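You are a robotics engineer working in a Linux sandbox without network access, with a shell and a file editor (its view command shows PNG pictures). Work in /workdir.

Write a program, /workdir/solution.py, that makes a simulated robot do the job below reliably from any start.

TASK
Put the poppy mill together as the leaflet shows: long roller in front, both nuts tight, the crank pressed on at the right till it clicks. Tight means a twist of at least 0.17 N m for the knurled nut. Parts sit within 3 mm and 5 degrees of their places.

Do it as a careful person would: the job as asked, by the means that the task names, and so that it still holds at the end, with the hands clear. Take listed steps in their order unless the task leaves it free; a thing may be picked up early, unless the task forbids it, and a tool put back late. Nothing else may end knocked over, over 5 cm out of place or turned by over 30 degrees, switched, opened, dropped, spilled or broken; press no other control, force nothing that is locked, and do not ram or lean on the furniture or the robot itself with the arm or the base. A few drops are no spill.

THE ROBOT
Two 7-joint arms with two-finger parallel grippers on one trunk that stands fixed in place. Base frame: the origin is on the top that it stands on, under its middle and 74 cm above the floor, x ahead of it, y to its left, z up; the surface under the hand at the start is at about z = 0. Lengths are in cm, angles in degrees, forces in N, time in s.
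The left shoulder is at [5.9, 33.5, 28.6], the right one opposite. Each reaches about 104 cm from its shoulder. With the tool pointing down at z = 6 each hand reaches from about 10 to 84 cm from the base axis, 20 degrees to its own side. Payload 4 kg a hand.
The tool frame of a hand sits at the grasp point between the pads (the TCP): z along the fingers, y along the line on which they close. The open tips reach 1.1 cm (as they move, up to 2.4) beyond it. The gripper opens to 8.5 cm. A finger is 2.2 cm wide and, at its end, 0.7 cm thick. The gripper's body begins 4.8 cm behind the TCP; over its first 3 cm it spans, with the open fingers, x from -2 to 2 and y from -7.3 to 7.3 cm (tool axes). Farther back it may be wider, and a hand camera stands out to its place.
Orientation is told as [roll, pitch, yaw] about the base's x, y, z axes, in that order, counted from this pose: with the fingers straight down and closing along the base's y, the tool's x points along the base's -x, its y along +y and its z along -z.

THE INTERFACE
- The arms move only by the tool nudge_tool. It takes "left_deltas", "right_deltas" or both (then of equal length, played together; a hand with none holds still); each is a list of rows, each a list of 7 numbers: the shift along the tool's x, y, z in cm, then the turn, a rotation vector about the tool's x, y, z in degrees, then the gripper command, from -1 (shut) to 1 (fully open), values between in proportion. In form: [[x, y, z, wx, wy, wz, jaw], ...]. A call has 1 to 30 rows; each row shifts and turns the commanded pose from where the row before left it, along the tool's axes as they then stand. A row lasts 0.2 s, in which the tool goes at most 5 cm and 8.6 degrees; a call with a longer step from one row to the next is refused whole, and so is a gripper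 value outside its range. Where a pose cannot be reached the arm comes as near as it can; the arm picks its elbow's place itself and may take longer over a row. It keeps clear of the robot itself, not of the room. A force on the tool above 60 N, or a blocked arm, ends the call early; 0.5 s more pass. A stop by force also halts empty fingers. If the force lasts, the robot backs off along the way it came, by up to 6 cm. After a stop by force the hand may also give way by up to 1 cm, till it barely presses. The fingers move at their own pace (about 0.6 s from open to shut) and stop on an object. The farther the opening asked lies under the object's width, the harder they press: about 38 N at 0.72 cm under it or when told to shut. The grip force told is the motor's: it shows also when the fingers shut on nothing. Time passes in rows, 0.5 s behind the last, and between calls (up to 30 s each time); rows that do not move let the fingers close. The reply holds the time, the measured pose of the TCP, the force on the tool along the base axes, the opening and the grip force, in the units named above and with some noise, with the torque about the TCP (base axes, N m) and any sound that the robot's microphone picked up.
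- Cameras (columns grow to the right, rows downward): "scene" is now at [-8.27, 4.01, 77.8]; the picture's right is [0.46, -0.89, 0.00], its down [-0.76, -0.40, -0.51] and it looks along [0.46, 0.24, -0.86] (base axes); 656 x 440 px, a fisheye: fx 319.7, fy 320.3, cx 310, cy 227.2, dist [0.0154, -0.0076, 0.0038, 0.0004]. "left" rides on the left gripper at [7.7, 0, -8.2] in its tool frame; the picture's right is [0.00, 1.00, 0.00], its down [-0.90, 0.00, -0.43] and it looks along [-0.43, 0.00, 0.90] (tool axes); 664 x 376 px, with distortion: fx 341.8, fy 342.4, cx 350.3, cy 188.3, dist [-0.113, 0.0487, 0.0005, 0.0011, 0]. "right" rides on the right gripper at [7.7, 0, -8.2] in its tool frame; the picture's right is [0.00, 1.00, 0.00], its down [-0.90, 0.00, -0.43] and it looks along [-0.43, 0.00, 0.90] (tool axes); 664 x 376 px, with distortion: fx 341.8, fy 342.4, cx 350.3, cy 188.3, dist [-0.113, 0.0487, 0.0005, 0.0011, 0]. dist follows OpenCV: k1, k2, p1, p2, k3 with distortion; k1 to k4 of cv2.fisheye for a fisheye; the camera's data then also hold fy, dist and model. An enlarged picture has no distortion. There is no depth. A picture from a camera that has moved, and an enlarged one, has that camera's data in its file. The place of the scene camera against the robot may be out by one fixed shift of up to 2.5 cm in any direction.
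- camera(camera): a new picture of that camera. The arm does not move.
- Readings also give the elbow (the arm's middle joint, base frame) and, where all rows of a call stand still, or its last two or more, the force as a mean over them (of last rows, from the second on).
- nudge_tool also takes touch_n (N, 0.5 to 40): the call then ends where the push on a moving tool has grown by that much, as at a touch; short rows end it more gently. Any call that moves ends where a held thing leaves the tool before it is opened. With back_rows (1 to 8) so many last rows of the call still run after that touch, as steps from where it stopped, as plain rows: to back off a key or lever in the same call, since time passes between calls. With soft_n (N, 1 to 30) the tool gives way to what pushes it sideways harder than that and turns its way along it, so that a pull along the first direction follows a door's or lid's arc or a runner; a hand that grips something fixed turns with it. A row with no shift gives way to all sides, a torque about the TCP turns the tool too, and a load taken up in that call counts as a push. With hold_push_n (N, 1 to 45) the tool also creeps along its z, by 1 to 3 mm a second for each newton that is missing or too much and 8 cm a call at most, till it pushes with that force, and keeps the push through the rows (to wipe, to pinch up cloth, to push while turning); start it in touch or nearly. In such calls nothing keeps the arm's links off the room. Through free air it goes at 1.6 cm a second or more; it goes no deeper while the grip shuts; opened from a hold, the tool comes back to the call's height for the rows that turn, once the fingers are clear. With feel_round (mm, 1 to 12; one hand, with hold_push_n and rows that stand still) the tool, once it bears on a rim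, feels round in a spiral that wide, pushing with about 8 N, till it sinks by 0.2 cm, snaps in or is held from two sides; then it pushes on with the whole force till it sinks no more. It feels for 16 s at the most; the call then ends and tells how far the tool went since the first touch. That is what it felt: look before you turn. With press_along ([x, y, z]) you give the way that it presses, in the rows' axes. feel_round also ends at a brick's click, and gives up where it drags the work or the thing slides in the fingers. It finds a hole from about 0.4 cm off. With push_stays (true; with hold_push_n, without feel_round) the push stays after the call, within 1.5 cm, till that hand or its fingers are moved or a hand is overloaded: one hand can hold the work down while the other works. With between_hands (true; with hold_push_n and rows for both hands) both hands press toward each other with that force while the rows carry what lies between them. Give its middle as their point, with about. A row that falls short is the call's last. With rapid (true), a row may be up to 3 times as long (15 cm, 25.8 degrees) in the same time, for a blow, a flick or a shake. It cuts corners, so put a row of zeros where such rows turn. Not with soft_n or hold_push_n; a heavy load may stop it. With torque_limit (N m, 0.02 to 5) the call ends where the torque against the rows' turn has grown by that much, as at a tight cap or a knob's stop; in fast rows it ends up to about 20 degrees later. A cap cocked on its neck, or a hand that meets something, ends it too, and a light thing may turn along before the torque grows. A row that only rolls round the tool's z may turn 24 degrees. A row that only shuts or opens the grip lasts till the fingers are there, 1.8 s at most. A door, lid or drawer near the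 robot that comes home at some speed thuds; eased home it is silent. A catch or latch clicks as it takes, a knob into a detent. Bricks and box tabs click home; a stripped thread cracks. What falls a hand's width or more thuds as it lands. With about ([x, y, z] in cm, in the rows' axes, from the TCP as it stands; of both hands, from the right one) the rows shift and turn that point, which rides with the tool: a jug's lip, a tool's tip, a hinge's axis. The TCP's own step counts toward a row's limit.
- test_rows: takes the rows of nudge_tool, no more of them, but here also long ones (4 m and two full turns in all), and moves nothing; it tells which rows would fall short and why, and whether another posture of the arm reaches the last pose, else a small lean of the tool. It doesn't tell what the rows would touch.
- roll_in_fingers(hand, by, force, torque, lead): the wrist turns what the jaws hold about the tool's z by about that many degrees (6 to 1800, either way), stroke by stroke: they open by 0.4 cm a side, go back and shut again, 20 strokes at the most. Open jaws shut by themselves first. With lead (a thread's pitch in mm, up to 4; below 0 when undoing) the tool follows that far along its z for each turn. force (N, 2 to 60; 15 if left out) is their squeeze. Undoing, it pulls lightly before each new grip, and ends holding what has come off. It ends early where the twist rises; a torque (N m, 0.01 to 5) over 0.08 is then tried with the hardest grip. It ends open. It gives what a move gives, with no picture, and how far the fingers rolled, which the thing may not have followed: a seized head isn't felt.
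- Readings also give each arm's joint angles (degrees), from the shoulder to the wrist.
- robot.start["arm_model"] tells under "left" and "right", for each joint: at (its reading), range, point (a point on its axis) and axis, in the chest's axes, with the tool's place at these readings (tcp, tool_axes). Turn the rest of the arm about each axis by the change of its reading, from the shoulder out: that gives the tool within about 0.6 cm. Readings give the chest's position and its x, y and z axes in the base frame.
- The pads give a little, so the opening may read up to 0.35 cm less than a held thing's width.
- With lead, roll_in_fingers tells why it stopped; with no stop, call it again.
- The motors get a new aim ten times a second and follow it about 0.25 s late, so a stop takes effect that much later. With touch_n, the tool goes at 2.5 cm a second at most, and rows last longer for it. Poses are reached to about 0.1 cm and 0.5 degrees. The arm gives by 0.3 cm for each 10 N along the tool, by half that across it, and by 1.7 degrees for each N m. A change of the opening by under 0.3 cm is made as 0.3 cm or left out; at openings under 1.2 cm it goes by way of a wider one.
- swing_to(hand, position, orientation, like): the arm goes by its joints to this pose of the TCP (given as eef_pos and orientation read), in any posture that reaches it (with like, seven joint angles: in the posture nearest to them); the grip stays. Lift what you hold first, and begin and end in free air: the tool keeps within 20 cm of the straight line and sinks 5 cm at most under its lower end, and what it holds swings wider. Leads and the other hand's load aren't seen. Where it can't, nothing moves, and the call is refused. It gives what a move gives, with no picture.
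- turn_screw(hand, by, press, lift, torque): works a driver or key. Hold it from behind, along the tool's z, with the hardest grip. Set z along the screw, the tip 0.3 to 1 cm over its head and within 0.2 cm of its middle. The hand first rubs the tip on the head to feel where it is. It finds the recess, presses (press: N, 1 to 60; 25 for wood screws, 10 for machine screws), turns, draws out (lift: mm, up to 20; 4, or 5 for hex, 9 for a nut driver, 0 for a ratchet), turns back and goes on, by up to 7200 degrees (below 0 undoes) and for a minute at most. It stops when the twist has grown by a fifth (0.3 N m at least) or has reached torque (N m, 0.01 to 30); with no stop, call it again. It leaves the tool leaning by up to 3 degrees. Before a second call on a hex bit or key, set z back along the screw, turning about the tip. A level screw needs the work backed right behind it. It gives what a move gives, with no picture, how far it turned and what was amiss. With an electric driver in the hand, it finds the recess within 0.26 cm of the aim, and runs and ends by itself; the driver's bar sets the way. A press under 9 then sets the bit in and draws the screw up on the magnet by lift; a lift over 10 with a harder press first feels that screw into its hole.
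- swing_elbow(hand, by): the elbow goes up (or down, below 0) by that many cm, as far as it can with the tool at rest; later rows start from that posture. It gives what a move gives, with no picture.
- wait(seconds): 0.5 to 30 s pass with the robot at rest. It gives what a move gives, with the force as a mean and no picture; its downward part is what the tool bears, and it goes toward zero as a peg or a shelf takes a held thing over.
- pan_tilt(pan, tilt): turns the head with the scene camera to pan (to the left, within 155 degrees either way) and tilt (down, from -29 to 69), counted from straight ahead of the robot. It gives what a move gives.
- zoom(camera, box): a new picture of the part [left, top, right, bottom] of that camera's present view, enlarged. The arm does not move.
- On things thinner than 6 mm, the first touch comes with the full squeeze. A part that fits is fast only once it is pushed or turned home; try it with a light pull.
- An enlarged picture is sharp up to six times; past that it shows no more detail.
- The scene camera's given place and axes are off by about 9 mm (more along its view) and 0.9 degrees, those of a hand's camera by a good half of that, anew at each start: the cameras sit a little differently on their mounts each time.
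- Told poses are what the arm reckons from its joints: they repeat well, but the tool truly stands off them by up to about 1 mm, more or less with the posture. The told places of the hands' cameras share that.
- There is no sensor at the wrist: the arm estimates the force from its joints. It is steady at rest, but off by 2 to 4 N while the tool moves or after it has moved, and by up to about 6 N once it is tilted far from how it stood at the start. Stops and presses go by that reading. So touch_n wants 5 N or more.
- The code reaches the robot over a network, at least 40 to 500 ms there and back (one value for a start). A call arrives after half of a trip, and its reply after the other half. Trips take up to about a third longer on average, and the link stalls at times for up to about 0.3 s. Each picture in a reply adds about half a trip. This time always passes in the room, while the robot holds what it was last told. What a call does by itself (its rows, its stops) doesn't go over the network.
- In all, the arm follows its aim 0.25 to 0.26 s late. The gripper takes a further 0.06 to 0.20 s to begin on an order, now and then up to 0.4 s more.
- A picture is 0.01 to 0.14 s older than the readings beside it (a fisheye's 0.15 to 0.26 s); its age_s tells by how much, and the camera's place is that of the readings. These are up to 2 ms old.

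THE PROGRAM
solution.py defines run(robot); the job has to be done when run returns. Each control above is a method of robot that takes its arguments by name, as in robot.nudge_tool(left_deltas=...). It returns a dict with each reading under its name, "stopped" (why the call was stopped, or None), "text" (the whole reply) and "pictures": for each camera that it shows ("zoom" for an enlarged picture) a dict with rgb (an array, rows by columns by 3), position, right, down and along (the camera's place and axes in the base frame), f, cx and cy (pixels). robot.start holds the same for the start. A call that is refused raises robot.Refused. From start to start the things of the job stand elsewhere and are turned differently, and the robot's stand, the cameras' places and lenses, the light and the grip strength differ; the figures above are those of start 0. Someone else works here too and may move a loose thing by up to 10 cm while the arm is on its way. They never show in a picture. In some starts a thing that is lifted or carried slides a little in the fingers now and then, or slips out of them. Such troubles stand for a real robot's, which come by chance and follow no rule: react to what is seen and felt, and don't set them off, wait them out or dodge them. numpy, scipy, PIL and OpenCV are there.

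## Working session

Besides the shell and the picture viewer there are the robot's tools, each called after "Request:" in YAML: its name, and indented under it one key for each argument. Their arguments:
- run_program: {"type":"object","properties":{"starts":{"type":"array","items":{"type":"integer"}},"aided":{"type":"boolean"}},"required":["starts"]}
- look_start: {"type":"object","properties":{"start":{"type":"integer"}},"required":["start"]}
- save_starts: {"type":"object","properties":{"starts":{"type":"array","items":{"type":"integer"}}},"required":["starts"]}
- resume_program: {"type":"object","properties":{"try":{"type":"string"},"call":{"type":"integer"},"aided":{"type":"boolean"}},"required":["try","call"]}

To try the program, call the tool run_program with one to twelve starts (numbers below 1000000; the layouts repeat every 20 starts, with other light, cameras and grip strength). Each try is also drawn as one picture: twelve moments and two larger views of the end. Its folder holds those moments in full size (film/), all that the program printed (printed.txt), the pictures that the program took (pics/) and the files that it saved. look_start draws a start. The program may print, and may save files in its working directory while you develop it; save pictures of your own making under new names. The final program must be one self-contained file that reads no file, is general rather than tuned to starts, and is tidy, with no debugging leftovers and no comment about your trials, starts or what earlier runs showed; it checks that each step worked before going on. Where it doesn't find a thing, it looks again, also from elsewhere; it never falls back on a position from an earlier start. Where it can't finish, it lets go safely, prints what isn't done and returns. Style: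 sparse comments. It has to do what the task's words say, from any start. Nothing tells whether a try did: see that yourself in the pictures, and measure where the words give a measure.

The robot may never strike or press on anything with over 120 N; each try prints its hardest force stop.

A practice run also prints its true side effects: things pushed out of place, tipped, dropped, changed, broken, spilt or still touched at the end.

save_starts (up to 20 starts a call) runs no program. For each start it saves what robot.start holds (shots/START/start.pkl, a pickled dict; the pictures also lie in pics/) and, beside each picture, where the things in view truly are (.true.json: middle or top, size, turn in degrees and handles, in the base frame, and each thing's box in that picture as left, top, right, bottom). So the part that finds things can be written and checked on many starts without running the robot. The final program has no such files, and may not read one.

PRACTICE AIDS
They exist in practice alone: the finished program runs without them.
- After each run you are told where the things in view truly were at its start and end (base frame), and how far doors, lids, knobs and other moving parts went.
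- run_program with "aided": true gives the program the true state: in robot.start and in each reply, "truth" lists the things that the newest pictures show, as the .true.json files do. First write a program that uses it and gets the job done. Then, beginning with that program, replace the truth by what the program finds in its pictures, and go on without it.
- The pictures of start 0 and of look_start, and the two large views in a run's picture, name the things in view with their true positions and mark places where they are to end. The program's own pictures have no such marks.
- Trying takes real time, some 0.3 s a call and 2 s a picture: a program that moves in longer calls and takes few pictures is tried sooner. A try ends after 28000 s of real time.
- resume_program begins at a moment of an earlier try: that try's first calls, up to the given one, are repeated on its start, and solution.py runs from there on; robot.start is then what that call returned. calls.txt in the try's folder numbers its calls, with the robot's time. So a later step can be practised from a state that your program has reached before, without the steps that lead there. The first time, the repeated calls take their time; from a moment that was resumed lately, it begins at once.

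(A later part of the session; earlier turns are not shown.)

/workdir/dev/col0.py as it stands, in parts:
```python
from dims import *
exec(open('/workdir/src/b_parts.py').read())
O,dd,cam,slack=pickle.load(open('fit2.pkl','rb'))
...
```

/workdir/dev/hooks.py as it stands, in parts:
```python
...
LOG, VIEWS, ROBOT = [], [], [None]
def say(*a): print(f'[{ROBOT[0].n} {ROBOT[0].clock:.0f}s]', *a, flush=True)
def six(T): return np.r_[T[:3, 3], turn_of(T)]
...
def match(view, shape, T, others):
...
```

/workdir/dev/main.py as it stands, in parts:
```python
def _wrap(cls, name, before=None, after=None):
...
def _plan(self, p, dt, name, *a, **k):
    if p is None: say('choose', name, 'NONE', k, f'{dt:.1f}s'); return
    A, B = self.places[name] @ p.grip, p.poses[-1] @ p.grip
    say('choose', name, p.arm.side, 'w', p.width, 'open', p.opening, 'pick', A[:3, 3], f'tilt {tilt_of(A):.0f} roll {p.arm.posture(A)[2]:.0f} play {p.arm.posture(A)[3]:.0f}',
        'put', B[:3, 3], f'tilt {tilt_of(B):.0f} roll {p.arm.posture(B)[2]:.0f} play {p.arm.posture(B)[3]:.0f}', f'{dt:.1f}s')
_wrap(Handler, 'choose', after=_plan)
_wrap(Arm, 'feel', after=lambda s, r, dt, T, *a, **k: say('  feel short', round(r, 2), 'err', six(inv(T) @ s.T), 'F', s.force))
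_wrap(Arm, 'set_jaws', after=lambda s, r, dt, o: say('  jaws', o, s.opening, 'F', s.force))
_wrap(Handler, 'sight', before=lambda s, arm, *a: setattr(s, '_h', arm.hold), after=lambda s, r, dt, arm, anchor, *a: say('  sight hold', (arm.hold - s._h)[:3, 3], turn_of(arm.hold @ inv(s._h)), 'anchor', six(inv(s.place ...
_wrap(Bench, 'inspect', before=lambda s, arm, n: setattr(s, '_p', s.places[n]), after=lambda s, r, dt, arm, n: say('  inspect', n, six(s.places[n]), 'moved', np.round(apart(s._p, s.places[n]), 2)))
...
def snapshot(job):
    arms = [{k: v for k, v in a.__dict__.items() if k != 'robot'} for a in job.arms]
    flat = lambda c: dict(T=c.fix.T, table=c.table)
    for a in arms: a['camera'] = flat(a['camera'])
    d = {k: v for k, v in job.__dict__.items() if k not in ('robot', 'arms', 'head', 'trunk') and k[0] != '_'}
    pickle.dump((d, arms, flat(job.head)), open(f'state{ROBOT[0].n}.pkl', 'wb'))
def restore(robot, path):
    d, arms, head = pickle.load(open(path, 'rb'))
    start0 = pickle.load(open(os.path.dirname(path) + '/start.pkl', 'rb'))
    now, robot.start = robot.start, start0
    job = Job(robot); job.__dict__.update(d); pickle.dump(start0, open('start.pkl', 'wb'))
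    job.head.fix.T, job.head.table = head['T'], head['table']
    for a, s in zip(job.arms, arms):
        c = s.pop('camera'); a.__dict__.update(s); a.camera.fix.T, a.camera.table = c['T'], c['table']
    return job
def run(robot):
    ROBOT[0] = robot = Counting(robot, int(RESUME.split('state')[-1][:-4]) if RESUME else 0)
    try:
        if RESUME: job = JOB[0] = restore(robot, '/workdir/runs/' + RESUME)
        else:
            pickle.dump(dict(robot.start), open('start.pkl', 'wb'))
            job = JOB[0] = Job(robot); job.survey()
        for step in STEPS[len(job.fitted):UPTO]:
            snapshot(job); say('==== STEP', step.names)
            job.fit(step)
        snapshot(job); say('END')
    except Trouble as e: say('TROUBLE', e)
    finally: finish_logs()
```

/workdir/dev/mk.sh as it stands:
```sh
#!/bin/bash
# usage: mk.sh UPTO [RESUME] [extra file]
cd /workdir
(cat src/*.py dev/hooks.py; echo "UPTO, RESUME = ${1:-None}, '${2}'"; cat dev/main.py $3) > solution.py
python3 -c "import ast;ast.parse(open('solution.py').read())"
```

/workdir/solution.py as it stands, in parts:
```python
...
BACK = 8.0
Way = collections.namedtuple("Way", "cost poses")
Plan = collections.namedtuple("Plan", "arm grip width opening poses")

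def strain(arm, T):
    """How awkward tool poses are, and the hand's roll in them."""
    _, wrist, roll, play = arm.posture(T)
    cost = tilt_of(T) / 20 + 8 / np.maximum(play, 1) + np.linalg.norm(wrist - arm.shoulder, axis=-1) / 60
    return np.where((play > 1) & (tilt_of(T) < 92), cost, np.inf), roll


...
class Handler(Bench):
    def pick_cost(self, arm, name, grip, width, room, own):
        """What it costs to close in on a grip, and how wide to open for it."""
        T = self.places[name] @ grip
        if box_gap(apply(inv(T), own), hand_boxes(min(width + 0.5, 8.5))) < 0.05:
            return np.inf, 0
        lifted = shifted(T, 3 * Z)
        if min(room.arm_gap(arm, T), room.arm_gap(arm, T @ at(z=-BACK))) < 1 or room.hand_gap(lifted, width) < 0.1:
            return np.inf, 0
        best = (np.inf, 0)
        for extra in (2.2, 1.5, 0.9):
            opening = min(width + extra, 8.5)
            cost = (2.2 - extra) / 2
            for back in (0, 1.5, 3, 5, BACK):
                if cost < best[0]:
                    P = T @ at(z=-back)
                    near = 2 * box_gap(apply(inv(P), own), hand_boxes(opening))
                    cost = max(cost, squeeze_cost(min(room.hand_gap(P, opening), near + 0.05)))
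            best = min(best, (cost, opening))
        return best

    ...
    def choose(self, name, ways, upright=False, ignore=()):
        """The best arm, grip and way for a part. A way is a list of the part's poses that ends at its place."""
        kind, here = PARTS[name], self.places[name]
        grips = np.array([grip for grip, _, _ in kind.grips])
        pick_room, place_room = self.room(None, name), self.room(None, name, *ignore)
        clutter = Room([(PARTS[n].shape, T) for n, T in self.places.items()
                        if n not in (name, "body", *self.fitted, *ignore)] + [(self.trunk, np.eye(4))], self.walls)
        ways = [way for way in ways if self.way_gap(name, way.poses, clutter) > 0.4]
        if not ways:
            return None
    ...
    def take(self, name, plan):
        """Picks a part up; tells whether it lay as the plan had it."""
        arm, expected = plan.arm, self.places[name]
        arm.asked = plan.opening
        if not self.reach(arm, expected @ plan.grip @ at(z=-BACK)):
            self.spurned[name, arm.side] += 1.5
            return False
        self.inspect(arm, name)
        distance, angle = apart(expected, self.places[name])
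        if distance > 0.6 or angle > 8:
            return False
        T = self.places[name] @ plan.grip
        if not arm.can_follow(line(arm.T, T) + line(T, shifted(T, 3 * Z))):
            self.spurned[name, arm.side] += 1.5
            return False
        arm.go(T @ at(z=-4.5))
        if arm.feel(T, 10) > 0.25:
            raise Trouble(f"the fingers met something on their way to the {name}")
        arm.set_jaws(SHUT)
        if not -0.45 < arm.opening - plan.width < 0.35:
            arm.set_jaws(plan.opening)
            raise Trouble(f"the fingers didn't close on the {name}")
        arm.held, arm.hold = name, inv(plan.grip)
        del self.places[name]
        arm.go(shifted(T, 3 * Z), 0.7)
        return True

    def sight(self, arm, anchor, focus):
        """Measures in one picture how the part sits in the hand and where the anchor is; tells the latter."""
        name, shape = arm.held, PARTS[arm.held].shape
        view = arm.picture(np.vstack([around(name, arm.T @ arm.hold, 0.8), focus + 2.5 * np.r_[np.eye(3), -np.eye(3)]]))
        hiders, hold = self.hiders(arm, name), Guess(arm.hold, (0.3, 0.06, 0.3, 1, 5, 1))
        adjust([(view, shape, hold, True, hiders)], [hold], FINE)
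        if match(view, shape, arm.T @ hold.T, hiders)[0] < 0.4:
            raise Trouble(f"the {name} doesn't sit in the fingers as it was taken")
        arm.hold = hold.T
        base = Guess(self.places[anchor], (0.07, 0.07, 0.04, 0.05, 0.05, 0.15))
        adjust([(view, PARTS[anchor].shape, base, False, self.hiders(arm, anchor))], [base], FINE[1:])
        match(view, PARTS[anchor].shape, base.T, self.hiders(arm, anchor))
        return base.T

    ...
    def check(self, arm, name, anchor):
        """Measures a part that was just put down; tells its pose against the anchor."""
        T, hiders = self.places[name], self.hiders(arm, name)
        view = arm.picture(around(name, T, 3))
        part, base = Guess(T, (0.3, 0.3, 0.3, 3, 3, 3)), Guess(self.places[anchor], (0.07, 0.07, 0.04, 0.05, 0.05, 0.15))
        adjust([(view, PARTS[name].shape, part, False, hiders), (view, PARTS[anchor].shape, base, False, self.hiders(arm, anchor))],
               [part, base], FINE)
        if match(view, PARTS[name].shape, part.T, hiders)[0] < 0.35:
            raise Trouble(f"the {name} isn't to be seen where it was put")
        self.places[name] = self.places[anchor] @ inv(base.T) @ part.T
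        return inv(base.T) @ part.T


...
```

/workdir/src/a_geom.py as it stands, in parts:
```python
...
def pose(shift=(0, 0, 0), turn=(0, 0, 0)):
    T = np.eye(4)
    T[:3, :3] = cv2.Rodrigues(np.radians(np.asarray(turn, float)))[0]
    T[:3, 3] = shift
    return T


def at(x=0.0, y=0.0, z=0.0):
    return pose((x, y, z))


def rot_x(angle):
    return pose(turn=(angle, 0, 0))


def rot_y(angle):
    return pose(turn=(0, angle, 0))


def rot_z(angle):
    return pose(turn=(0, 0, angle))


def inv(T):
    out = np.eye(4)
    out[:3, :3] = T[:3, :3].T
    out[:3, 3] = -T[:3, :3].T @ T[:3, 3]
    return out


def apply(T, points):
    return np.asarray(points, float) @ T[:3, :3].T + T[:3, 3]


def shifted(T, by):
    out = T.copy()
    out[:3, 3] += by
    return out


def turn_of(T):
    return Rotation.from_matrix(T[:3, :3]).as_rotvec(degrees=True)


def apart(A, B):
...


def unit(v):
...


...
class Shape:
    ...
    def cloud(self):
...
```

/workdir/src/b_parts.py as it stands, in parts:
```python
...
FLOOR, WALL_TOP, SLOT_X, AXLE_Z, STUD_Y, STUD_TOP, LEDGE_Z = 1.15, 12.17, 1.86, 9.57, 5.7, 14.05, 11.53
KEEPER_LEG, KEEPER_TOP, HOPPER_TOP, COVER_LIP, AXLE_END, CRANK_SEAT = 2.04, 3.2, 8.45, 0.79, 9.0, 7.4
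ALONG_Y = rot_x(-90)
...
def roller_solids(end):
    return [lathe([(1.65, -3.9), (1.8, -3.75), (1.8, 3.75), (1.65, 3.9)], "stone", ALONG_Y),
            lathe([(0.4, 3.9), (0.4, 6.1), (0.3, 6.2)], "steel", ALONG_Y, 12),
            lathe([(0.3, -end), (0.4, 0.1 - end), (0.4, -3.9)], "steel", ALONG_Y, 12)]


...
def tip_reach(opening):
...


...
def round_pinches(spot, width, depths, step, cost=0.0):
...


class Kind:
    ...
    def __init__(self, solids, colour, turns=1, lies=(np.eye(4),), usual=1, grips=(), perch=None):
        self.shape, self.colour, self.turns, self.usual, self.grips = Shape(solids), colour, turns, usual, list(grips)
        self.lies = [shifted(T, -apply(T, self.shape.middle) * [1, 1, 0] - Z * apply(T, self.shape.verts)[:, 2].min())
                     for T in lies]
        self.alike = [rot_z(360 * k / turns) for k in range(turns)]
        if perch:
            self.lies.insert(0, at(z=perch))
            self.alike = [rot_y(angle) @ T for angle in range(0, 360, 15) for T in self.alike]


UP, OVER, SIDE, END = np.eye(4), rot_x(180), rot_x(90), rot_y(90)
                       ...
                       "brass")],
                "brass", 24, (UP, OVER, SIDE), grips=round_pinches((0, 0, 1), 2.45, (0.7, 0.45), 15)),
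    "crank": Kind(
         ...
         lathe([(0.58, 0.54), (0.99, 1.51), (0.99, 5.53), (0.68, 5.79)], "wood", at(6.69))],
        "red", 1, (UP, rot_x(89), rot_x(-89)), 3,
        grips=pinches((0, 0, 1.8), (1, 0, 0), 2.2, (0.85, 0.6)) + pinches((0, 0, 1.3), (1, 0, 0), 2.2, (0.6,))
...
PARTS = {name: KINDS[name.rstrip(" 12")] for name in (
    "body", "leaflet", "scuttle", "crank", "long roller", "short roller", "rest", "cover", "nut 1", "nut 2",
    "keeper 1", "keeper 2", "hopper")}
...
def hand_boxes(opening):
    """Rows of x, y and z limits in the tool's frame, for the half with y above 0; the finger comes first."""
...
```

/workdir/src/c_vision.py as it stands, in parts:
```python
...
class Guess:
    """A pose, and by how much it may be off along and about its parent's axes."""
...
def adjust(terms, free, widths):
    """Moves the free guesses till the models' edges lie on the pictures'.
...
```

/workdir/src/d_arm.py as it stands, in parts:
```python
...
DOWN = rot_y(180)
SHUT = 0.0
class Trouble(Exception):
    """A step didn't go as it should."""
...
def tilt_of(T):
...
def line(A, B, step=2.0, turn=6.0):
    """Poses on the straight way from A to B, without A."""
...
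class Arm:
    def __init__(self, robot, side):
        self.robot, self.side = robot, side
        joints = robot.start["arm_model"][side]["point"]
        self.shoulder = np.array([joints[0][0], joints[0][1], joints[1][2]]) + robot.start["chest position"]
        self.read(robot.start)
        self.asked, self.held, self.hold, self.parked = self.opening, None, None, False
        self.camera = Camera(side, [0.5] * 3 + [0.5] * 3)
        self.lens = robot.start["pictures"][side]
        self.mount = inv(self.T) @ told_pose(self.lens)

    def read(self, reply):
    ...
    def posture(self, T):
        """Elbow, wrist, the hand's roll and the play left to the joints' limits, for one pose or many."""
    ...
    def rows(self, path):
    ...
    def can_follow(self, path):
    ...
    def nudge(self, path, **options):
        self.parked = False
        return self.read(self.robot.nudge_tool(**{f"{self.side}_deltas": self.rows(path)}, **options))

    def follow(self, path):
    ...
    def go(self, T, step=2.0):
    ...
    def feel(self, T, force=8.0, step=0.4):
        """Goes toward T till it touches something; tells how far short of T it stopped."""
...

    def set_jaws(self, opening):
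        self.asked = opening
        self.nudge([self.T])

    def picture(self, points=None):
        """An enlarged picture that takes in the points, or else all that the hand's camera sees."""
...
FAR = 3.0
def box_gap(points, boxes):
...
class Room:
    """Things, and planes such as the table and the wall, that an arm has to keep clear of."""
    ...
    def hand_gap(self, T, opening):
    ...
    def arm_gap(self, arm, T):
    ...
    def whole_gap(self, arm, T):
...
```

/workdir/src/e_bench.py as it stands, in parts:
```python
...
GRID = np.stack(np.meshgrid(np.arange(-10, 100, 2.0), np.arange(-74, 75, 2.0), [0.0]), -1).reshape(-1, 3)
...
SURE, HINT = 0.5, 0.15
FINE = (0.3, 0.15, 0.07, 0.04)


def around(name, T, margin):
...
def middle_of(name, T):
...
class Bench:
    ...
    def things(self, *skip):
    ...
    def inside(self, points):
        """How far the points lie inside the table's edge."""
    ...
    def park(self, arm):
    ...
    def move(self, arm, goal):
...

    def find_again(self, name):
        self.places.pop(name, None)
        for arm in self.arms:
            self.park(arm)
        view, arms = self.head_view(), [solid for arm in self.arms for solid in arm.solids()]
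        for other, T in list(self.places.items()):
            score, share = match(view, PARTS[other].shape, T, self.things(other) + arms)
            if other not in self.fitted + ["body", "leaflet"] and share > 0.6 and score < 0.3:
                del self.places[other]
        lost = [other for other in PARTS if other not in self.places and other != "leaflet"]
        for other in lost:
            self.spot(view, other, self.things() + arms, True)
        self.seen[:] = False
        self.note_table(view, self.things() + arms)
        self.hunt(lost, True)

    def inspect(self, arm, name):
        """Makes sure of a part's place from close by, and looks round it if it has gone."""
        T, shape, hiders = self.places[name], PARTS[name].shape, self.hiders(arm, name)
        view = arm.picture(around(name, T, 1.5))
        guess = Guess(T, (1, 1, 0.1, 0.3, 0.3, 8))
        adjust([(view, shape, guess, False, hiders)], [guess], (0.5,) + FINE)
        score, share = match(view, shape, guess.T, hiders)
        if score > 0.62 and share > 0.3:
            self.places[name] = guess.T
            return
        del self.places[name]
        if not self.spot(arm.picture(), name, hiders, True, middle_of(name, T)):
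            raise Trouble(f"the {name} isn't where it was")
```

View /workdir/runs/017_start0/film.png

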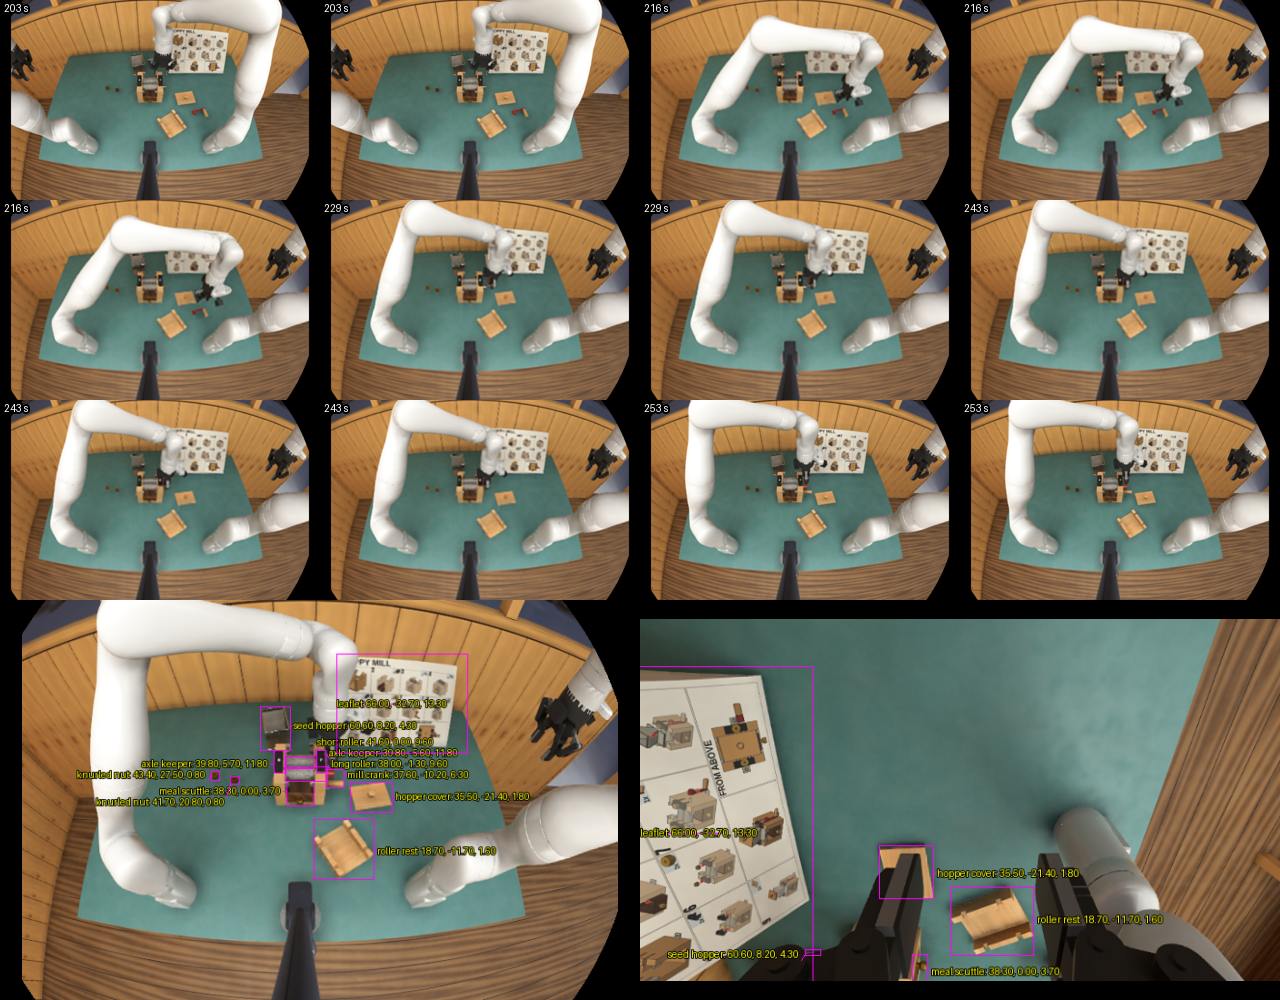

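```bash
cd /workdir; python3 - <<'EOF'
import re
p='src/b_parts.py'; s=open(p).read()
s=s.replace("KEEPER_LEG, KEEPER_TOP, HOPPER_TOP, COVER_LIP, AXLE_END, CRANK_SEAT = 2.04, 3.2, 8.45, 0.79, 9.0, 7.4",
"KEEPER_LEG, KEEPER_TOP, HOPPER_TOP, COVER_LIP, AXLE_END, CRANK_SEAT = 2.04, 3.2, 8.45, 0.79, 9.0, 7.35\nKEEPER_Z, NUT_Z, SCUTTLE_X, PITCH = 10.18, 13.38, -0.38, 0.1")
s=s.replace("[(1.65, -3.9), (1.8, -3.75), (1.8, 3.75), (1.65, 3.9)]","[(1.63, -3.88), (1.78, -3.73), (1.78, 3.73), (1.63, 3.88)]")
s=s.replace("[(0.4, 3.9), (0.4, 6.1)","[(0.4, 3.88), (0.4, 6.1)").replace("(0.4, -3.9)]","(0.4, -3.88)]")
s=s.replace('''"brass", 24, (UP, OVER, SIDE), grips=round_pinches((0, 0, 1), 2.45, (0.7, 0.45), 15)),''',
'''"brass", 24, (UP, SIDE, OVER),
                grips=round_pinches((0, 0, 1), 2.45, (0.7, 0.45), 15) + round_pinches((0, 0, 0.6), 2.45, (0.45,), 15, 1)),''')
s=s.replace('''"red", 1, (UP, rot_x(89), rot_x(-89)), 3,''','''"red", 1, (rot_x(89), rot_x(-89), UP), 3,''')
s=s.replace('''        self.alike = [rot_z(360 * k / turns) for k in range(turns)]
        if perch:
            self.lies.insert(0, at(z=perch))
''','''        self.alike, self.on_table = [rot_z(360 * k / turns) for k in range(turns)], self.lies
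        if perch:
            self.lies = [at(z=perch)] + self.lies
''')
open(p,'w').write(s)

p='src/d_arm.py'; s=open(p).read()
s=s.replace('''        self.asked, self.held, self.hold, self.parked = self.opening, None, None, False
''','''        self.asked, self.held, self.hold, self.parked, self.way_out = self.opening, None, None, False, []
''')
s=s.replace('''        return self.read(self.robot.nudge_tool(**{f"{self.side}_deltas": self.rows(path)}, **options))
''','''        reply = self.read(self.robot.nudge_tool(**{f"{self.side}_deltas": self.rows(path)}, **options))
        if self.held and ("left the tool" in (reply["stopped"] or "") or self.opening < 0.03):
            name, self.held = self.held, None
            raise Trouble(f"the {name} slipped out of the fingers")
        return reply
''')
s=s.replace('''    def set_jaws(self, opening):
''','''    def roll(self, by, torque):
        """Screws on what is between the fingers; tells whether the twist reached the torque."""
        reply = self.read(self.robot.roll_in_fingers(hand=self.side, by=float(by), torque=torque, lead=10 * PITCH))
        self.asked = self.opening
        return "torque asked" in (reply["stopped"] or "")

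    def set_jaws(self, opening):
''')
open(p,'w').write(s)
EOF
cat > src/f_handle.py <<'EOF'


# ---------------------------------------------------------------- taking and placing

BACK = 8.0
FIXTURES = ["body", "leaflet", "rest"]
Way = collections.namedtuple("Way", "cost poses")
Plan = collections.namedtuple("Plan", "arm grip width opening poses")


def strain(arm, T):
    """How awkward tool poses are, and the hand's roll in them."""
    _, wrist, roll, play = arm.posture(T)
    cost = tilt_of(T) / 20 + 8 / np.maximum(play, 1) + np.linalg.norm(wrist - arm.shoulder, axis=-1) / 60
    return np.where((play > 1) & (tilt_of(T) < 92), cost, np.inf), roll


def squeeze_cost(gap):
    return np.inf if gap < 0.1 else 4 * max(0, 0.7 - gap)


def through(poses):
    return poses[:1] + [T for A, B in zip(poses, poses[1:]) for T in line(A, B)]


def lowered(place, height, short_by=(0,)):
    return [Way(2.5 * gap, [shifted(place, height * Z), shifted(place, gap * Z)]) for gap in short_by]


class Planner(Bench):
    def __init__(self, robot):
        super().__init__(robot)
        self.spurned = collections.defaultdict(float)

    def pick_cost(self, arm, name, grip, width, room, own):
        """What it costs to close in on a grip, and how wide to open for it."""
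        T = self.places[name] @ grip
        if box_gap(apply(inv(T), own), hand_boxes(min(width + 0.5, 8.5))) < 0.05:
            return np.inf, 0
        lifted = shifted(T, 3 * Z)
        if min(room.arm_gap(arm, T), room.arm_gap(arm, T @ at(z=-BACK))) < 1 or room.hand_gap(lifted, width) < 0.1:
            return np.inf, 0
        best = (np.inf, 0)
        for extra in (2.2, 1.5, 0.9):
            opening = min(width + extra, 8.5)
            cost = (2.2 - extra) / 2
            for back in (0, 1.5, 3, 5, BACK):
                if cost < best[0]:
                    P = T @ at(z=-back)
                    near = 2 * box_gap(apply(inv(P), own), hand_boxes(opening))
                    cost = max(cost, squeeze_cost(min(room.hand_gap(P, opening), near + 0.05)))
            best = min(best, (cost, opening))
        return best

    def place_cost(self, arm, tools, width, room):
        if min(room.arm_gap(arm, T) for T in tools) < 1:
            return np.inf
        leaving = [(tools[-1] @ at(z=-back), min(width + 0.6, 8.5)) for back in (0, 1.5, 3, 5)]
        gap = FAR
        for T, opening in leaving + [(T, width) for T in through(tools)]:
            if gap >= 0.1:
                gap = min(gap, room.hand_gap(T, opening))
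        return squeeze_cost(gap) / 2

    def choose(self, name, ways, upright=False, ignore=()):
        """The best arm, grip and way for a part. A way is a list of the part's poses that ends at its place."""
        kind, room = PARTS[name], self.room(None, name, *ignore)
        clutter = Room(self.things(name, "body", *self.fitted, *ignore), self.walls)
        ways = [way for way in ways if min(clutter.gap(apply(T, kind.shape.cloud[::2])) for T in through(way.poses)) > 0.4]
        holder = next((arm for arm in self.arms if arm.held == name), None)
        if not ways:
            return None
        choices = [(inv(holder.hold), holder.opening, 0)] if holder else kind.grips
        here = holder.T @ holder.hold if holder else self.places[name]
        grips = np.array([grip for grip, _, _ in choices])
        ends = np.array([[[way.poses[k] @ S for k in (0, -1)] for S in kind.alike] for way in ways])
        options = []
        for arm in [holder] if holder else self.arms:
            start, roll = strain(arm, here @ grips)
            start = np.maximum(start, strain(arm, here @ grips @ at(z=-BACK))[0]) + [cost for _, _, cost in choices]
            start = np.zeros(1) if holder else start + np.where(tilt_of(here @ grips) < 70, self.spurned[name, arm.side], np.inf)
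            usable = np.flatnonzero(np.isfinite(start))
            tools = ends[:, :, :, None] @ grips[usable]
            finish, end_roll = strain(arm, tools)
            total = finish.max(2) + np.abs(end_roll[:, :, 1] - roll[usable]) / 200 + start[usable]
            total += np.array([way.cost for way in ways])[:, None, None]
            if upright:
                total[tilt_of(tools[:, :, 1]) > 4] = np.inf
            options += [(total[w, s, g], self.arms.index(arm), w, s, usable[g]) for w, s, g in np.argwhere(np.isfinite(total))]
        own, picks, puts, best = apply(here, kind.shape.cloud), {}, {}, (np.inf, None)
        for cost, a, w, s, g in sorted(options):
            if cost >= best[0] - 0.2 or len(puts) > 1500:
                break
            arm, (grip, width, _) = self.arms[a], choices[g]
            if (a, g) not in picks:
                picks[a, g] = (0, width) if holder else self.pick_cost(arm, name, grip, width, room, own)
            if cost + picks[a, g][0] >= best[0]:
                continue
            poses = [T @ kind.alike[s] for T in ways[w].poses]
            key = (a, w, (np.round(poses[-1] @ grip, 2) + 0.0).tobytes())
            if key not in puts:
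                puts[key] = self.place_cost(arm, [T @ grip for T in poses], width, room)
            if cost + picks[a, g][0] + puts[key] < best[0]:
                best = (cost + picks[a, g][0] + puts[key], Plan(arm, grip, width, picks[a, g][1], poses))
        return best[1]

    def free_spots(self, name, near):
        """Bare places on the table, within easy reach and away from the work."""
        radius, body = PARTS[name].shape.radius, self.places["body"]
        taken = [apply(T, shape.cloud[apply(T, shape.cloud)[:, 2] < 27]) for shape, T in self.things(name)]
        taken.append(apply(body, [(-15, 0, 0), (-20, 0, 0), (-7, -13, 0), (4, -13, 0)]))
        clear = np.minimum(cKDTree(np.vstack(taken)[:, :2]).query(GRID[:, :2])[0], self.inside(GRID) - 2) - radius
        reach = np.min([np.abs(np.linalg.norm(GRID[:, :2] - arm.shoulder[:2], axis=1) - 40) for arm in self.arms], axis=0)
        cost = np.maximum(9 - clear, 0) + reach / 5 + np.linalg.norm(GRID - near, axis=1) / 15
        cost += np.linalg.norm(GRID - body[:3, 3], axis=1) / 20 + np.where(clear > 2, 3 * ~self.seen, np.inf)
        spots = []
        while len(spots) < 4 and np.isfinite(cost.min()):
            spots.append(GRID[np.argmin(cost)])
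            cost[np.linalg.norm(GRID - spots[-1], axis=1) < 12] = np.inf
        return spots

    def plan_aside(self, name, near):
        """A plan that lays a part on a free spot, as nearly the right way up as it can."""
        spots = self.free_spots(name, near)
        for lie, spot in itertools.product(PARTS[name].on_table, spots):
            yaws = [0] if name.startswith("nut") and abs(lie[2, 2]) > 0.9 else range(0, 360, 30)
            plan = self.choose(name, [way for yaw in yaws for way in lowered(at(*spot) @ rot_z(yaw) @ lie, 3)])
            if plan:
                return plan
        return None

    def blocker(self, name, ways, upright):
        """The loose part that keeps this one from being taken or placed, if any does."""
        loose = [n for n in self.places if n not in FIXTURES + self.fitted + [name]]
        plan = self.choose(name, ways, upright, loose) if loose else None
        if plan is None:
            return None
        poses = through(plan.poses)
        tools = [T @ plan.grip for T in poses + [self.places[name]]]

        def gap(other):
            room = Room([(PARTS[other].shape, self.places[other])], [])
            return min([room.hand_gap(T, plan.opening) for T in tools] + [room.arm_gap(plan.arm, T) for T in tools]
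                       + [room.gap(apply(T, PARTS[name].shape.cloud[::2])) for T in poses])

        return min(loose, key=gap)


class Handler(Planner):
    def take(self, name, plan):
        """Picks a part up; tells whether it lay as the plan had it."""
        arm, expected = plan.arm, self.places[name]
        arm.asked = plan.opening
        if not self.reach(arm, expected @ plan.grip @ at(z=-BACK)):
            self.spurned[name, arm.side] += 1.5
            return False
        self.inspect(arm, name)
        distance, angle = apart(expected, self.places[name])
        if distance > 0.6 or angle > 8:
            return False
        T = self.places[name] @ plan.grip
        if not arm.can_follow(line(arm.T, T) + line(T, shifted(T, 3 * Z))):
            self.spurned[name, arm.side] += 1.5
            return False
        arm.way_out = [T @ at(z=-BACK)]
        arm.go(T @ at(z=-4.5))
        if arm.feel(T, 10) > 0.25:
            raise Trouble(f"the fingers met something on their way to the {name}")
        arm.set_jaws(SHUT)
        if not max(-0.45, 0.05 - plan.width) < arm.opening - plan.width < 0.35:
            arm.set_jaws(plan.opening)
            raise Trouble(f"the fingers didn't close on the {name}")
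        arm.held, arm.hold, arm.way_out = name, inv(plan.grip), [shifted(T, 3 * Z)]
        del self.places[name]
        arm.go(arm.way_out[0], 0.7)
        arm.way_out = []
        return True

    def sight(self, arm, also=()):
        """Measures how the part sits in the hand, in a picture that takes in some other points too."""
        name, shape = arm.held, PARTS[arm.held].shape
        view = arm.picture(np.vstack([around(name, arm.T @ arm.hold, 1), *also]))
        hiders, best, pads = self.hiders(arm, name), (0.0, None), at(z=tip_reach(arm.opening) - 0.5)
        for slide, swing in itertools.product((0, 0.6), (0, 12, -12, 25, -25)):
            hold = Guess(pads @ pose((0, 0, slide), (0, swing, 0)) @ inv(pads) @ arm.hold, (0.3, 0.06, 0.3, 1, 5, 1))
            adjust([(view, shape, hold, True, hiders)], [hold], FINE)
            score = match(view, shape, arm.T @ hold.T, hiders)[0]
            if score > best[0] + 0.03:
                best = (score, hold.T)
            if best[0] > 0.6:
                break
        if best[0] < 0.35:
            raise Trouble(f"the {name} doesn't sit in the fingers as it was taken")
        arm.hold = best[1]
        return view

    def locate(self, arm, view, anchor):
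        """Where this hand's camera sees a thing whose place is already known well."""
        guess = Guess(self.places[anchor], KNOWN)
        adjust([(view, PARTS[anchor].shape, guess, False, self.hiders(arm, anchor))], [guess], FINE[1:])
        return guess.T

    def let_go(self, arm):
        room, width = self.room(arm), arm.opening
        roomy = (extra for extra in (2, 1.2)
                 if min(room.hand_gap(arm.T @ at(z=-back), min(width + extra, 8.5)) for back in (0, 2, 4)) > 0.25)
        self.places[arm.held], arm.held = arm.T @ arm.hold, None
        arm.set_jaws(min(width + next(roomy, 0.7), 8.5))
        self.withdraw(arm)

    def withdraw(self, arm):
        room, T, arm.way_out = self.room(arm), arm.T, []
        for back in np.arange(1, 17):
            further = arm.T @ at(z=-back)
            if arm.posture(further)[3] < 0 or back > 3 and room.whole_gap(arm, further) < 0.1:
                break
            T = further
            if back >= 6 and room.whole_gap(arm, T) > 2.3:
                break
        arm.go(T, 1.2)

    def back_out(self, arm):
        while arm.way_out:
            arm.go(arm.way_out.pop(), 0.8)

    def check(self, arm, name, anchor, poses):
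        """Measures a part that should have one of these poses; tells its pose against the anchor."""
        shape, hiders = PARTS[name].shape, self.hiders(arm, name)
        view = arm.picture(np.vstack([around(name, T, 3) for T in poses]))
        base, found = self.locate(arm, view, anchor), []
        for T in poses:
            guess = Guess(T, (0.3, 0.3, 0.3, 3, 3, 3))
            adjust([(view, shape, guess, False, hiders)], [guess], FINE)
            found.append((match(view, shape, guess.T, hiders)[0], inv(base) @ guess.T))
        score, T = max(found, key=lambda f: f[0])
        if score < 0.35:
            del self.places[name]
            raise Trouble(f"the {name} isn't to be seen where it was put")
        self.places[name] = self.places[anchor] @ T
        return T

    def lay_down(self, name, plan):
        arm = plan.arm
        self.move(arm, plan.poses[0] @ inv(arm.hold))
        self.sight(arm)
        above, down = (T @ inv(arm.hold) for T in plan.poses)
        arm.go(above)
        arm.way_out = [above]
        arm.feel(shifted(down, -0.2 * Z), 6)
        self.let_go(arm)
        self.inspect(arm, name)

    def set_aside(self, name):
        plan = self.plan_aside(name, middle_of(name, self.places[name]))
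        if plan is None:
            raise Trouble(f"neither hand can get hold of the {name}")
        if self.take(name, plan):
            self.lay_down(name, plan)

    def free_hands(self):
        """Backs both hands out and puts down what they hold."""
        for arm in self.arms:
            arm.read(self.robot.wait(seconds=0.5))
            self.back_out(arm)
            if arm.held:
                plan = self.plan_aside(arm.held, arm.T[:3, 3] * [1, 1, 0])
                if plan is None:
                    raise Trouble(f"there is nowhere to put the {arm.held} down")
                self.lay_down(arm.held, plan)
EOF
cat > src/g_job.py <<'EOF'


# ---------------------------------------------------------------- the leaflet's steps

def scuttle_ways():
    return [Way(lift / 8, [at(x, 0, FLOOR + z) for x, z in ((-13.3, lift), (-2, lift), (-2, 0.25), (SCUTTLE_X, 0.25), (SCUTTLE_X, 0))])
            for lift in (0.8, 2.2, 3.7)]


def crank_pose(swing, y=CRANK_SEAT):
    return at(-SLOT_X, -y, AXLE_Z) @ rot_y(90 + swing) @ rot_x(90)


def crank_ways():
    return [Way(abs(swing) / 60, [crank_pose(swing, AXLE_END + 1.2), crank_pose(swing)]) for swing in range(-90, 91, 15)]


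def lowering(title, names, place, height, short_by=(0,), anchor="body"):
    return Step(title, names, anchor, place, lowered(place, height, short_by))


Step = collections.namedtuple("Step", "title names anchor place ways")
SIDES = (("left", STUD_Y), ("right", -STUD_Y))
STEPS = [
    Step("scuttle", ["scuttle"], "body", at(SCUTTLE_X, 0, FLOOR), scuttle_ways()),
    lowering("long roller", ["long roller"], at(-SLOT_X, 0, AXLE_Z), 5.2),
    lowering("short roller", ["short roller"], at(SLOT_X, 0, AXLE_Z), 5.2, (0, 0.3, 0.6, 1, 1.5, 2, 2.6)),
    *[lowering(f"{side} keeper", ["keeper 1", "keeper 2"], at(0, y, KEEPER_Z), 3) for side, y in SIDES],
    *[Step(f"{side} nut", ["nut 1", "nut 2"], "body", at(0, y, NUT_Z), lowered(at(0, y, STUD_TOP - 0.1), 1.2))
      for side, y in SIDES],
    Step("crank", ["crank"], "body", crank_pose(0), crank_ways()),
    lowering("hopper", ["hopper"], at(z=LEDGE_Z), 4.5),
    lowering("cover", ["cover"], at(z=HOPPER_TOP - COVER_LIP), 4, anchor="hopper"),
]


def misplacement(name, T, place):
    """By how many cm and degrees a part is off its place; a round one may have any turn about its axis."""
    off = inv(place) @ T
    if "roller" in name or "nut" in name or name == "crank":
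        k = 1 if "roller" in name else 2
        along = abs(off[k, k]) if name == "short roller" else off[k, k]
        return np.linalg.norm(off[:3, 3]), np.degrees(np.arccos(np.clip(along, -1, 1)))
    return np.linalg.norm(off[:3, 3]), min(apart(S, off)[1] for S in PARTS[name].alike)


class Job(Handler):
    def fit(self, step):
        for _ in range(12):
            try:
                self.free_hands()
                if self.attempt(step):
                    return
            except Trouble as trouble:
                print(f"{step.title}: {trouble}")
        raise Trouble(f"the {step.title} can't be fitted")

    def attempt(self, step):
        """Fits a part, or else does what has to come first; tells whether it is in place."""
        names = [name for name in step.names if name not in self.fitted]
        if any(name not in self.places for name in names):
            self.find_again()
        anchor = self.places[step.anchor]
        names = sorted((name for name in names if name in self.places),
                       key=lambda name: apart(self.places[name], anchor @ step.place)[0])
        if not names:
            raise Trouble("the part is nowhere to be seen")
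        ways, upright = [Way(way.cost, [anchor @ T for T in way.poses]) for way in step.ways], "nut" in step.title
        for name in names:
            plan = self.choose(name, ways, upright)
            if plan:
                break
        else:
            self.set_aside(self.blocker(names[0], ways, upright) or names[0])
            return False
        if not self.take(name, plan):
            return False
        found = self.put_in(step, name, plan.arm, [inv(anchor) @ T for T in plan.poses])
        distance, angle = misplacement(name, found, step.place)
        if distance > 0.27 or angle > 4.5:
            raise Trouble(f"the {name} sits {distance:.1f} cm and {angle:.0f} degrees off its place")
        self.fitted.append(name)
        return True

    def aim(self, step, arm, poses):
        """Brings the held part to the start of its way in; tells the tool's poses along that way."""
        anchor = self.places[step.anchor]
        self.move(arm, anchor @ poses[0] @ inv(arm.hold))
        view = self.sight(arm, [(anchor @ poses[1])[:3, 3] + 2.5 * np.r_[np.eye(3), -np.eye(3)]])
        anchor = self.locate(arm, view, step.anchor)
        tools = [anchor @ T @ inv(arm.hold) for T in poses]
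        room = self.room(None)
        if min(room.hand_gap(T, arm.opening) for T in through(tools)) < 0.02 or not arm.can_follow(through(tools)):
            raise Trouble(f"the {arm.held} has slid in the fingers and has to be taken anew")
        arm.go(tools[0])
        return tools

    def put_in(self, step, name, arm, poses):
        """Takes the held part along its way in and lets go; tells where it then is against the anchor."""
        insert = self.start_nut if "nut" in name else self.press_on if name == "crank" else self.slide_in
        for _ in range(3):
            tools = self.aim(step, arm, poses)
            arm.way_out = tools[:1]
            if insert(arm, tools):
                break
            self.back_out(arm)
        else:
            self.spurned[name, arm.side] += 1
            raise Trouble(f"the {name} doesn't go home")
        if "nut" in name:
            return self.tighten(arm, name, step.place)
        self.let_go(arm)
        if name == "crank":
            self.robot.wait(seconds=4)
            return self.check(arm, name, "body", [self.places["body"] @ crank_pose(swing) for swing in range(-90, 91, 10)])
        lands = shifted(poses[-1], Z * (step.place[2, 3] - poses[-1][2, 3]))
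        return self.check(arm, name, step.anchor, [self.places[step.anchor] @ lands])

    def slide_in(self, arm, tools):
        for T in tools[1:-1]:
            if arm.feel(T) > 0.3:
                return False
            arm.way_out.append(T)
        return arm.feel(shifted(tools[-1], -0.1 * Z)) < 0.3

    def start_nut(self, arm, tools):
        if np.linalg.norm(arm.hold[:2, 3] - arm.hold[:2, 2] / arm.hold[2, 2] * arm.hold[2, 3]) > 0.6:
            raise Trouble("the nut sits askew in the fingers")
        return 0.3 < arm.feel(shifted(tools[-1], -0.6 * Z), 6, 0.1) < 0.8

    def tighten(self, arm, name, place):
        """Runs the nut down, looking after every two turns how far it has come."""
        body, self.places[name], arm.held = self.places["body"], arm.T @ arm.hold, None
        arm.way_out = [shifted(arm.T, 4 * Z)]
        arm.roll(240, TIGHT)
        torque, stops = TIGHT, 0
        for _ in range(9):
            found = self.check(arm, name, "body", [self.places[name]])
            left = found[2, 3] - NUT_Z
            if stops == 2 or misplacement(name, shifted(found, -left * Z), place)[0] > 0.3:
                break
            grasp = apply(self.places[name], (0, 0, 0.35 + tip_reach(2.45)))
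            arm.go(at(*grasp) @ rot_z(turn_of(arm.T @ inv(DOWN))[2]) @ DOWN)
            if arm.roll(120 if stops else np.clip(360 * left / PITCH, 360, 720), torque):
                stops += 1
            elif left < 0.05:
                torque = max(0.2, torque - 0.03)
        self.withdraw(arm)
        if stops < 2:
            raise Trouble("the nut doesn't come tight")
        return found

    def press_on(self, arm, tools):
        way = unit(tools[-1][:3, 3] - tools[0][:3, 3])
        if arm.feel(shifted(tools[-1], 0.3 * way), 8, 0.1) > 1.1:
            return False
        for push in (14, 18, 22, 26, 30, 35):
            reply = arm.nudge([arm.T] * 12, hold_push_n=push, press_along=[float(v) for v in way @ arm.T[:3, :3]])
            if any(sound in reply.get("heard", "") for sound in ("snap", "click")):
                return True
        return False
EOF
python3 - <<'EOF'
p='/workdir/src/e_bench.py'; s=open(p).read()
s=s.replace('''    def find_again(self, name):
        self.places.pop(name, None)
''','''    def find_again(self):
''')
s=s.replace("FINE = (0.3, 0.15, 0.07, 0.04)","FINE = (0.3, 0.15, 0.07, 0.04)\nKNOWN = (0.07, 0.07, 0.04, 0.05, 0.05, 0.15)")
s=s.replace("guess = Guess(T, (1, 1, 0.1, 0.3, 0.3, 8))","guess = Guess(T, (1, 1, 0.05, 0.3, 0.3, 8))")
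open(p,'w').write(s)
p='/workdir/src/b_parts.py'; s=open(p).read()
s=s.replace("KEEPER_Z, NUT_Z, SCUTTLE_X, PITCH = 10.18, 13.38, -0.38, 0.1","KEEPER_Z, NUT_Z, SCUTTLE_X, PITCH, TIGHT = 10.18, 13.38, -0.38, 0.1, 0.27")
open(p,'w').write(s)
p='/workdir/dev/main.py'; s=open(p).read()
s=s.replace("""    A, B = self.places[name] @ p.grip, p.poses[-1] @ p.grip""","""    A, B = self.places[name] @ p.grip if name in self.places else p.arm.T, p.poses[-1] @ p.grip""")
s=s.replace("""after=lambda s, r, dt, arm, anchor, *a: say('  sight hold', (arm.hold - s._h)[:3, 3], turn_of(arm.hold @ inv(s._h)), 'anchor', six(inv(s.places[anchor]) @ r)))""",
"""after=lambda s, r, dt, arm, *a: say('  sight hold', (arm.hold - s._h)[:3, 3], turn_of(arm.hold @ inv(s._h))))
_wrap(Handler, 'locate', after=lambda s, r, dt, arm, view, anchor: (match(view, PARTS[anchor].shape, r, s.hiders(arm, anchor)), say('  anchor', six(inv(s.places[anchor]) @ r))))
_wrap(Handler, 'check', after=lambda s, r, dt, arm, name, *a: say('CHECK', name, six(r)))
_wrap(Handler, 'set_aside', before=lambda s, name: say('ASIDE', name))
_wrap(Bench, 'find_again', before=lambda s: say('FIND AGAIN'))
_wrap(Arm, 'roll', after=lambda s, r, dt, by, tq: say('  roll', round(by), tq, r, ROBOT[0].last.get('fingers rolled'), 'z', s.T[2, 3]))
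_wrap(Job, 'press_on', after=lambda s, r, dt, arm, t: say('PRESS', r, LOG[-1][2], six(inv(s.places['body']) @ arm.T @ arm.hold)))""")
s=s.replace("_wrap(Handler, 'choose'","_wrap(Planner, 'choose'")
s=s.replace("say('==== STEP', step.names)","say('==== STEP', step.title)")
s=s.replace("""        snapshot(job); say('END')""","""        for arm in job.arms: job.park(arm)
        snapshot(job); say('END')""")
s=s.replace("c = s.pop('camera'); a.__dict__.update(s)","c = s.pop('camera'); a.__dict__.update(s)")
open(p,'w').write(s)
EOF
dev/mk.sh None 014_start0/state141.pkl
```

```text
(no output)
```

Request:
resume_program:
  try: "014_start0"
  call: 141

```text
start 0: the program ran to its end; ended at 804 s after 167 calls; force stops 0; side effects: none; picture: runs/018_start0/film.png
truly, at the start (base frame, cm): meal scuttle middle [21.8, 5.5, 2.5], turned -119.0 degrees; long roller middle [22.6, -11.0, 2.8], turned 31.0 degrees; short roller middle [15.8, -13.5, 2.8], turned 31.0 degrees; axle keeper middle [39.7, 40.9, 1.6], turned 66.0 degrees; axle keeper middle [30.0, 18.5, 1.6], turned 6.0 degrees; seed hopper middle [60.6, 8.2, 4.3], turned 101.0 degrees; hopper cover middle [35.5, -21.4, 1.8], turned -171.0 degrees; knurled nut middle [41.7, 20.8, 0.8], turned -78.0 degrees; knurled nut middle [43.4, 27.5, 0.8], turned 173.0 degrees; mill crank middle [24.9, -29.5, 1.1], turned -75.0 degrees; leaflet middle [66.0, -32.7, 13.3], turned -87.0 degrees; roller rest middle [18.9, -11.6, 1.6], turned -59.0 degrees
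truly, at the end (base frame, cm): meal scuttle middle [38.3, 0.0, 3.7], turned -90.0 degrees; long roller middle [37.9, -1.3, 9.6], turned -180.0 degrees; short roller middle [41.6, 0.0, 9.6], turned 0.0 degrees; axle keeper middle [39.8, 5.7, 11.8], turned 90.0 degrees; axle keeper middle [39.8, -5.7, 11.8], turned -90.0 degrees; seed hopper middle [39.8, 0.1, 15.9], turned 90.0 degrees; hopper cover middle [39.8, 0.0, 21.2], turned -90.0 degrees; knurled nut middle [39.8, 5.7, 14.2], turned -107.0 degrees; knurled nut middle [39.8, -5.7, 14.2], turned 124.0 degrees; mill crank middle [37.9, -10.2, 6.3], turned 180.0 degrees
47 0.0s
[266 743s]   travel left True [25.8  52.8  41.05] err [ 0.01  0.32  0.09  0.1  -0.1   0.16] elbow off 3 0.0s
[268 747s]   travel right True [ 35.43 -21.45  12.05] err [-0.02 -0.03 -0.05  0.    0.2   0.01] elbow off 2 0.0s
[269 747s]   match inspect cover [0.85 1.  ]
[269 747s]   inspect cover [ 35.53 -21.44   0.01   0.16   0.07  99.36] moved [0.1  0.16]
[272 751s]   feel short 0.07 err [-0.04 -0.04 -0.07  0.31 -0.24 -0.03] F [ 1.5 -1.3  1. ]
[273 752s]   jaws 0.0 0.0 F [ 1.4 -1.3  0.9]
[274 754s]   jaws 4.4 4.43 F [ 1.4 -1.2  0.9]
cover: the fingers didn't close on the cover
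[277 758s] choose cover right w 2.2 open 4.4 pick [ 35.54 -21.44   4.06] tilt 0 roll 162 play 11 put [39.74  0.   23.3 ] tilt 0 roll 104 play 47 0.0s
[279 761s]   travel right True [ 35.56 -21.45  12.06] err [-0.04  0.06 -0.01 -0.33  0.09 -0.03] elbow off 1 0.0s
[280 761s]   match inspect cover [0.05 0.98]
[281 761s]   find right cover 0.81 [ 30.74 -26.47   0.     0.     0.    98.65]
[281 761s]   inspect cover [ 30.74 -26.47   0.     0.     0.    98.65] moved [6.95 0.73]
[283 764s] choose cover left w 2.2 open 4.4 pick [ 30.74 -26.47   4.05] tilt 0 roll 254 play 31 put [39.74  0.   23.3 ] tilt 0 roll 195 play 47 0.0s
[285 768s]   travel right True [ 25.8  -52.8   41.05] err [ 0.21 -0.09  0.19  0.1  -0.1  -0.19] elbow off 2 0.0s
[289 779s]   travel left True [ 30.74 -26.47  12.05] err [ 0.01 -0.11 -0.03  0.3  -0.   -0.05] elbow off 4 0.2s
[290 779s]   match inspect cover [0.89 1.  ]
[290 779s]   inspect cover [ 30.72 -26.44  -0.02  -0.06  -0.02  99.16] moved [0.05 0.51]
[293 783s]   feel short 0.01 err [ 0.02  0.04 -0.01  0.15 -0.27  0.06] F [-3.6 -0.8  0.8]
[294 784s]   jaws 0.0 2.16 F [-3.6 -0.4  1.1]
[299 792s]   travel left True [39.73 -0.01 27.3 ] err [ 0.07 -0.04  0.04  0.26 -0.31 -0.34] elbow off 1 0.1s
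[300 792s]   match sight cover [0.84 0.83]
[300 792s]   sight hold [-0.09  0.    0.11] [-0.14 -0.07  0.07]
[300 792s]   match <lambda> hopper [0.81 0.47]
[300 792s]   anchor [ 0.01  0.03  0.    0.02  0.   -0.01]
[303 796s]   feel short 0.18 err [-0.   -0.02 -0.18  0.12  0.2   0.22] F [-2.3  0.4  3.5]
[304 797s]   jaws 4.16 4.2 F [-1.1 -0.8  0.1]
[306 799s]   match <lambda> hopper [0.61 0.29]
[306 799s]   anchor [ 0.01  0.04 -0.    0.01 -0.   -0.05]
[306 799s]   match check cover [0.86 0.96]
[306 799s] CHECK cover [ 0.02  0.04  7.75 -0.08 -0.07 -0.4 ]
[308 804s]   travel left True [25.8  52.8  41.05] err [ 0.1   0.01 -0.13  0.    0.2  -0.19] elbow off 4 0.1s
[308 804s] END
```

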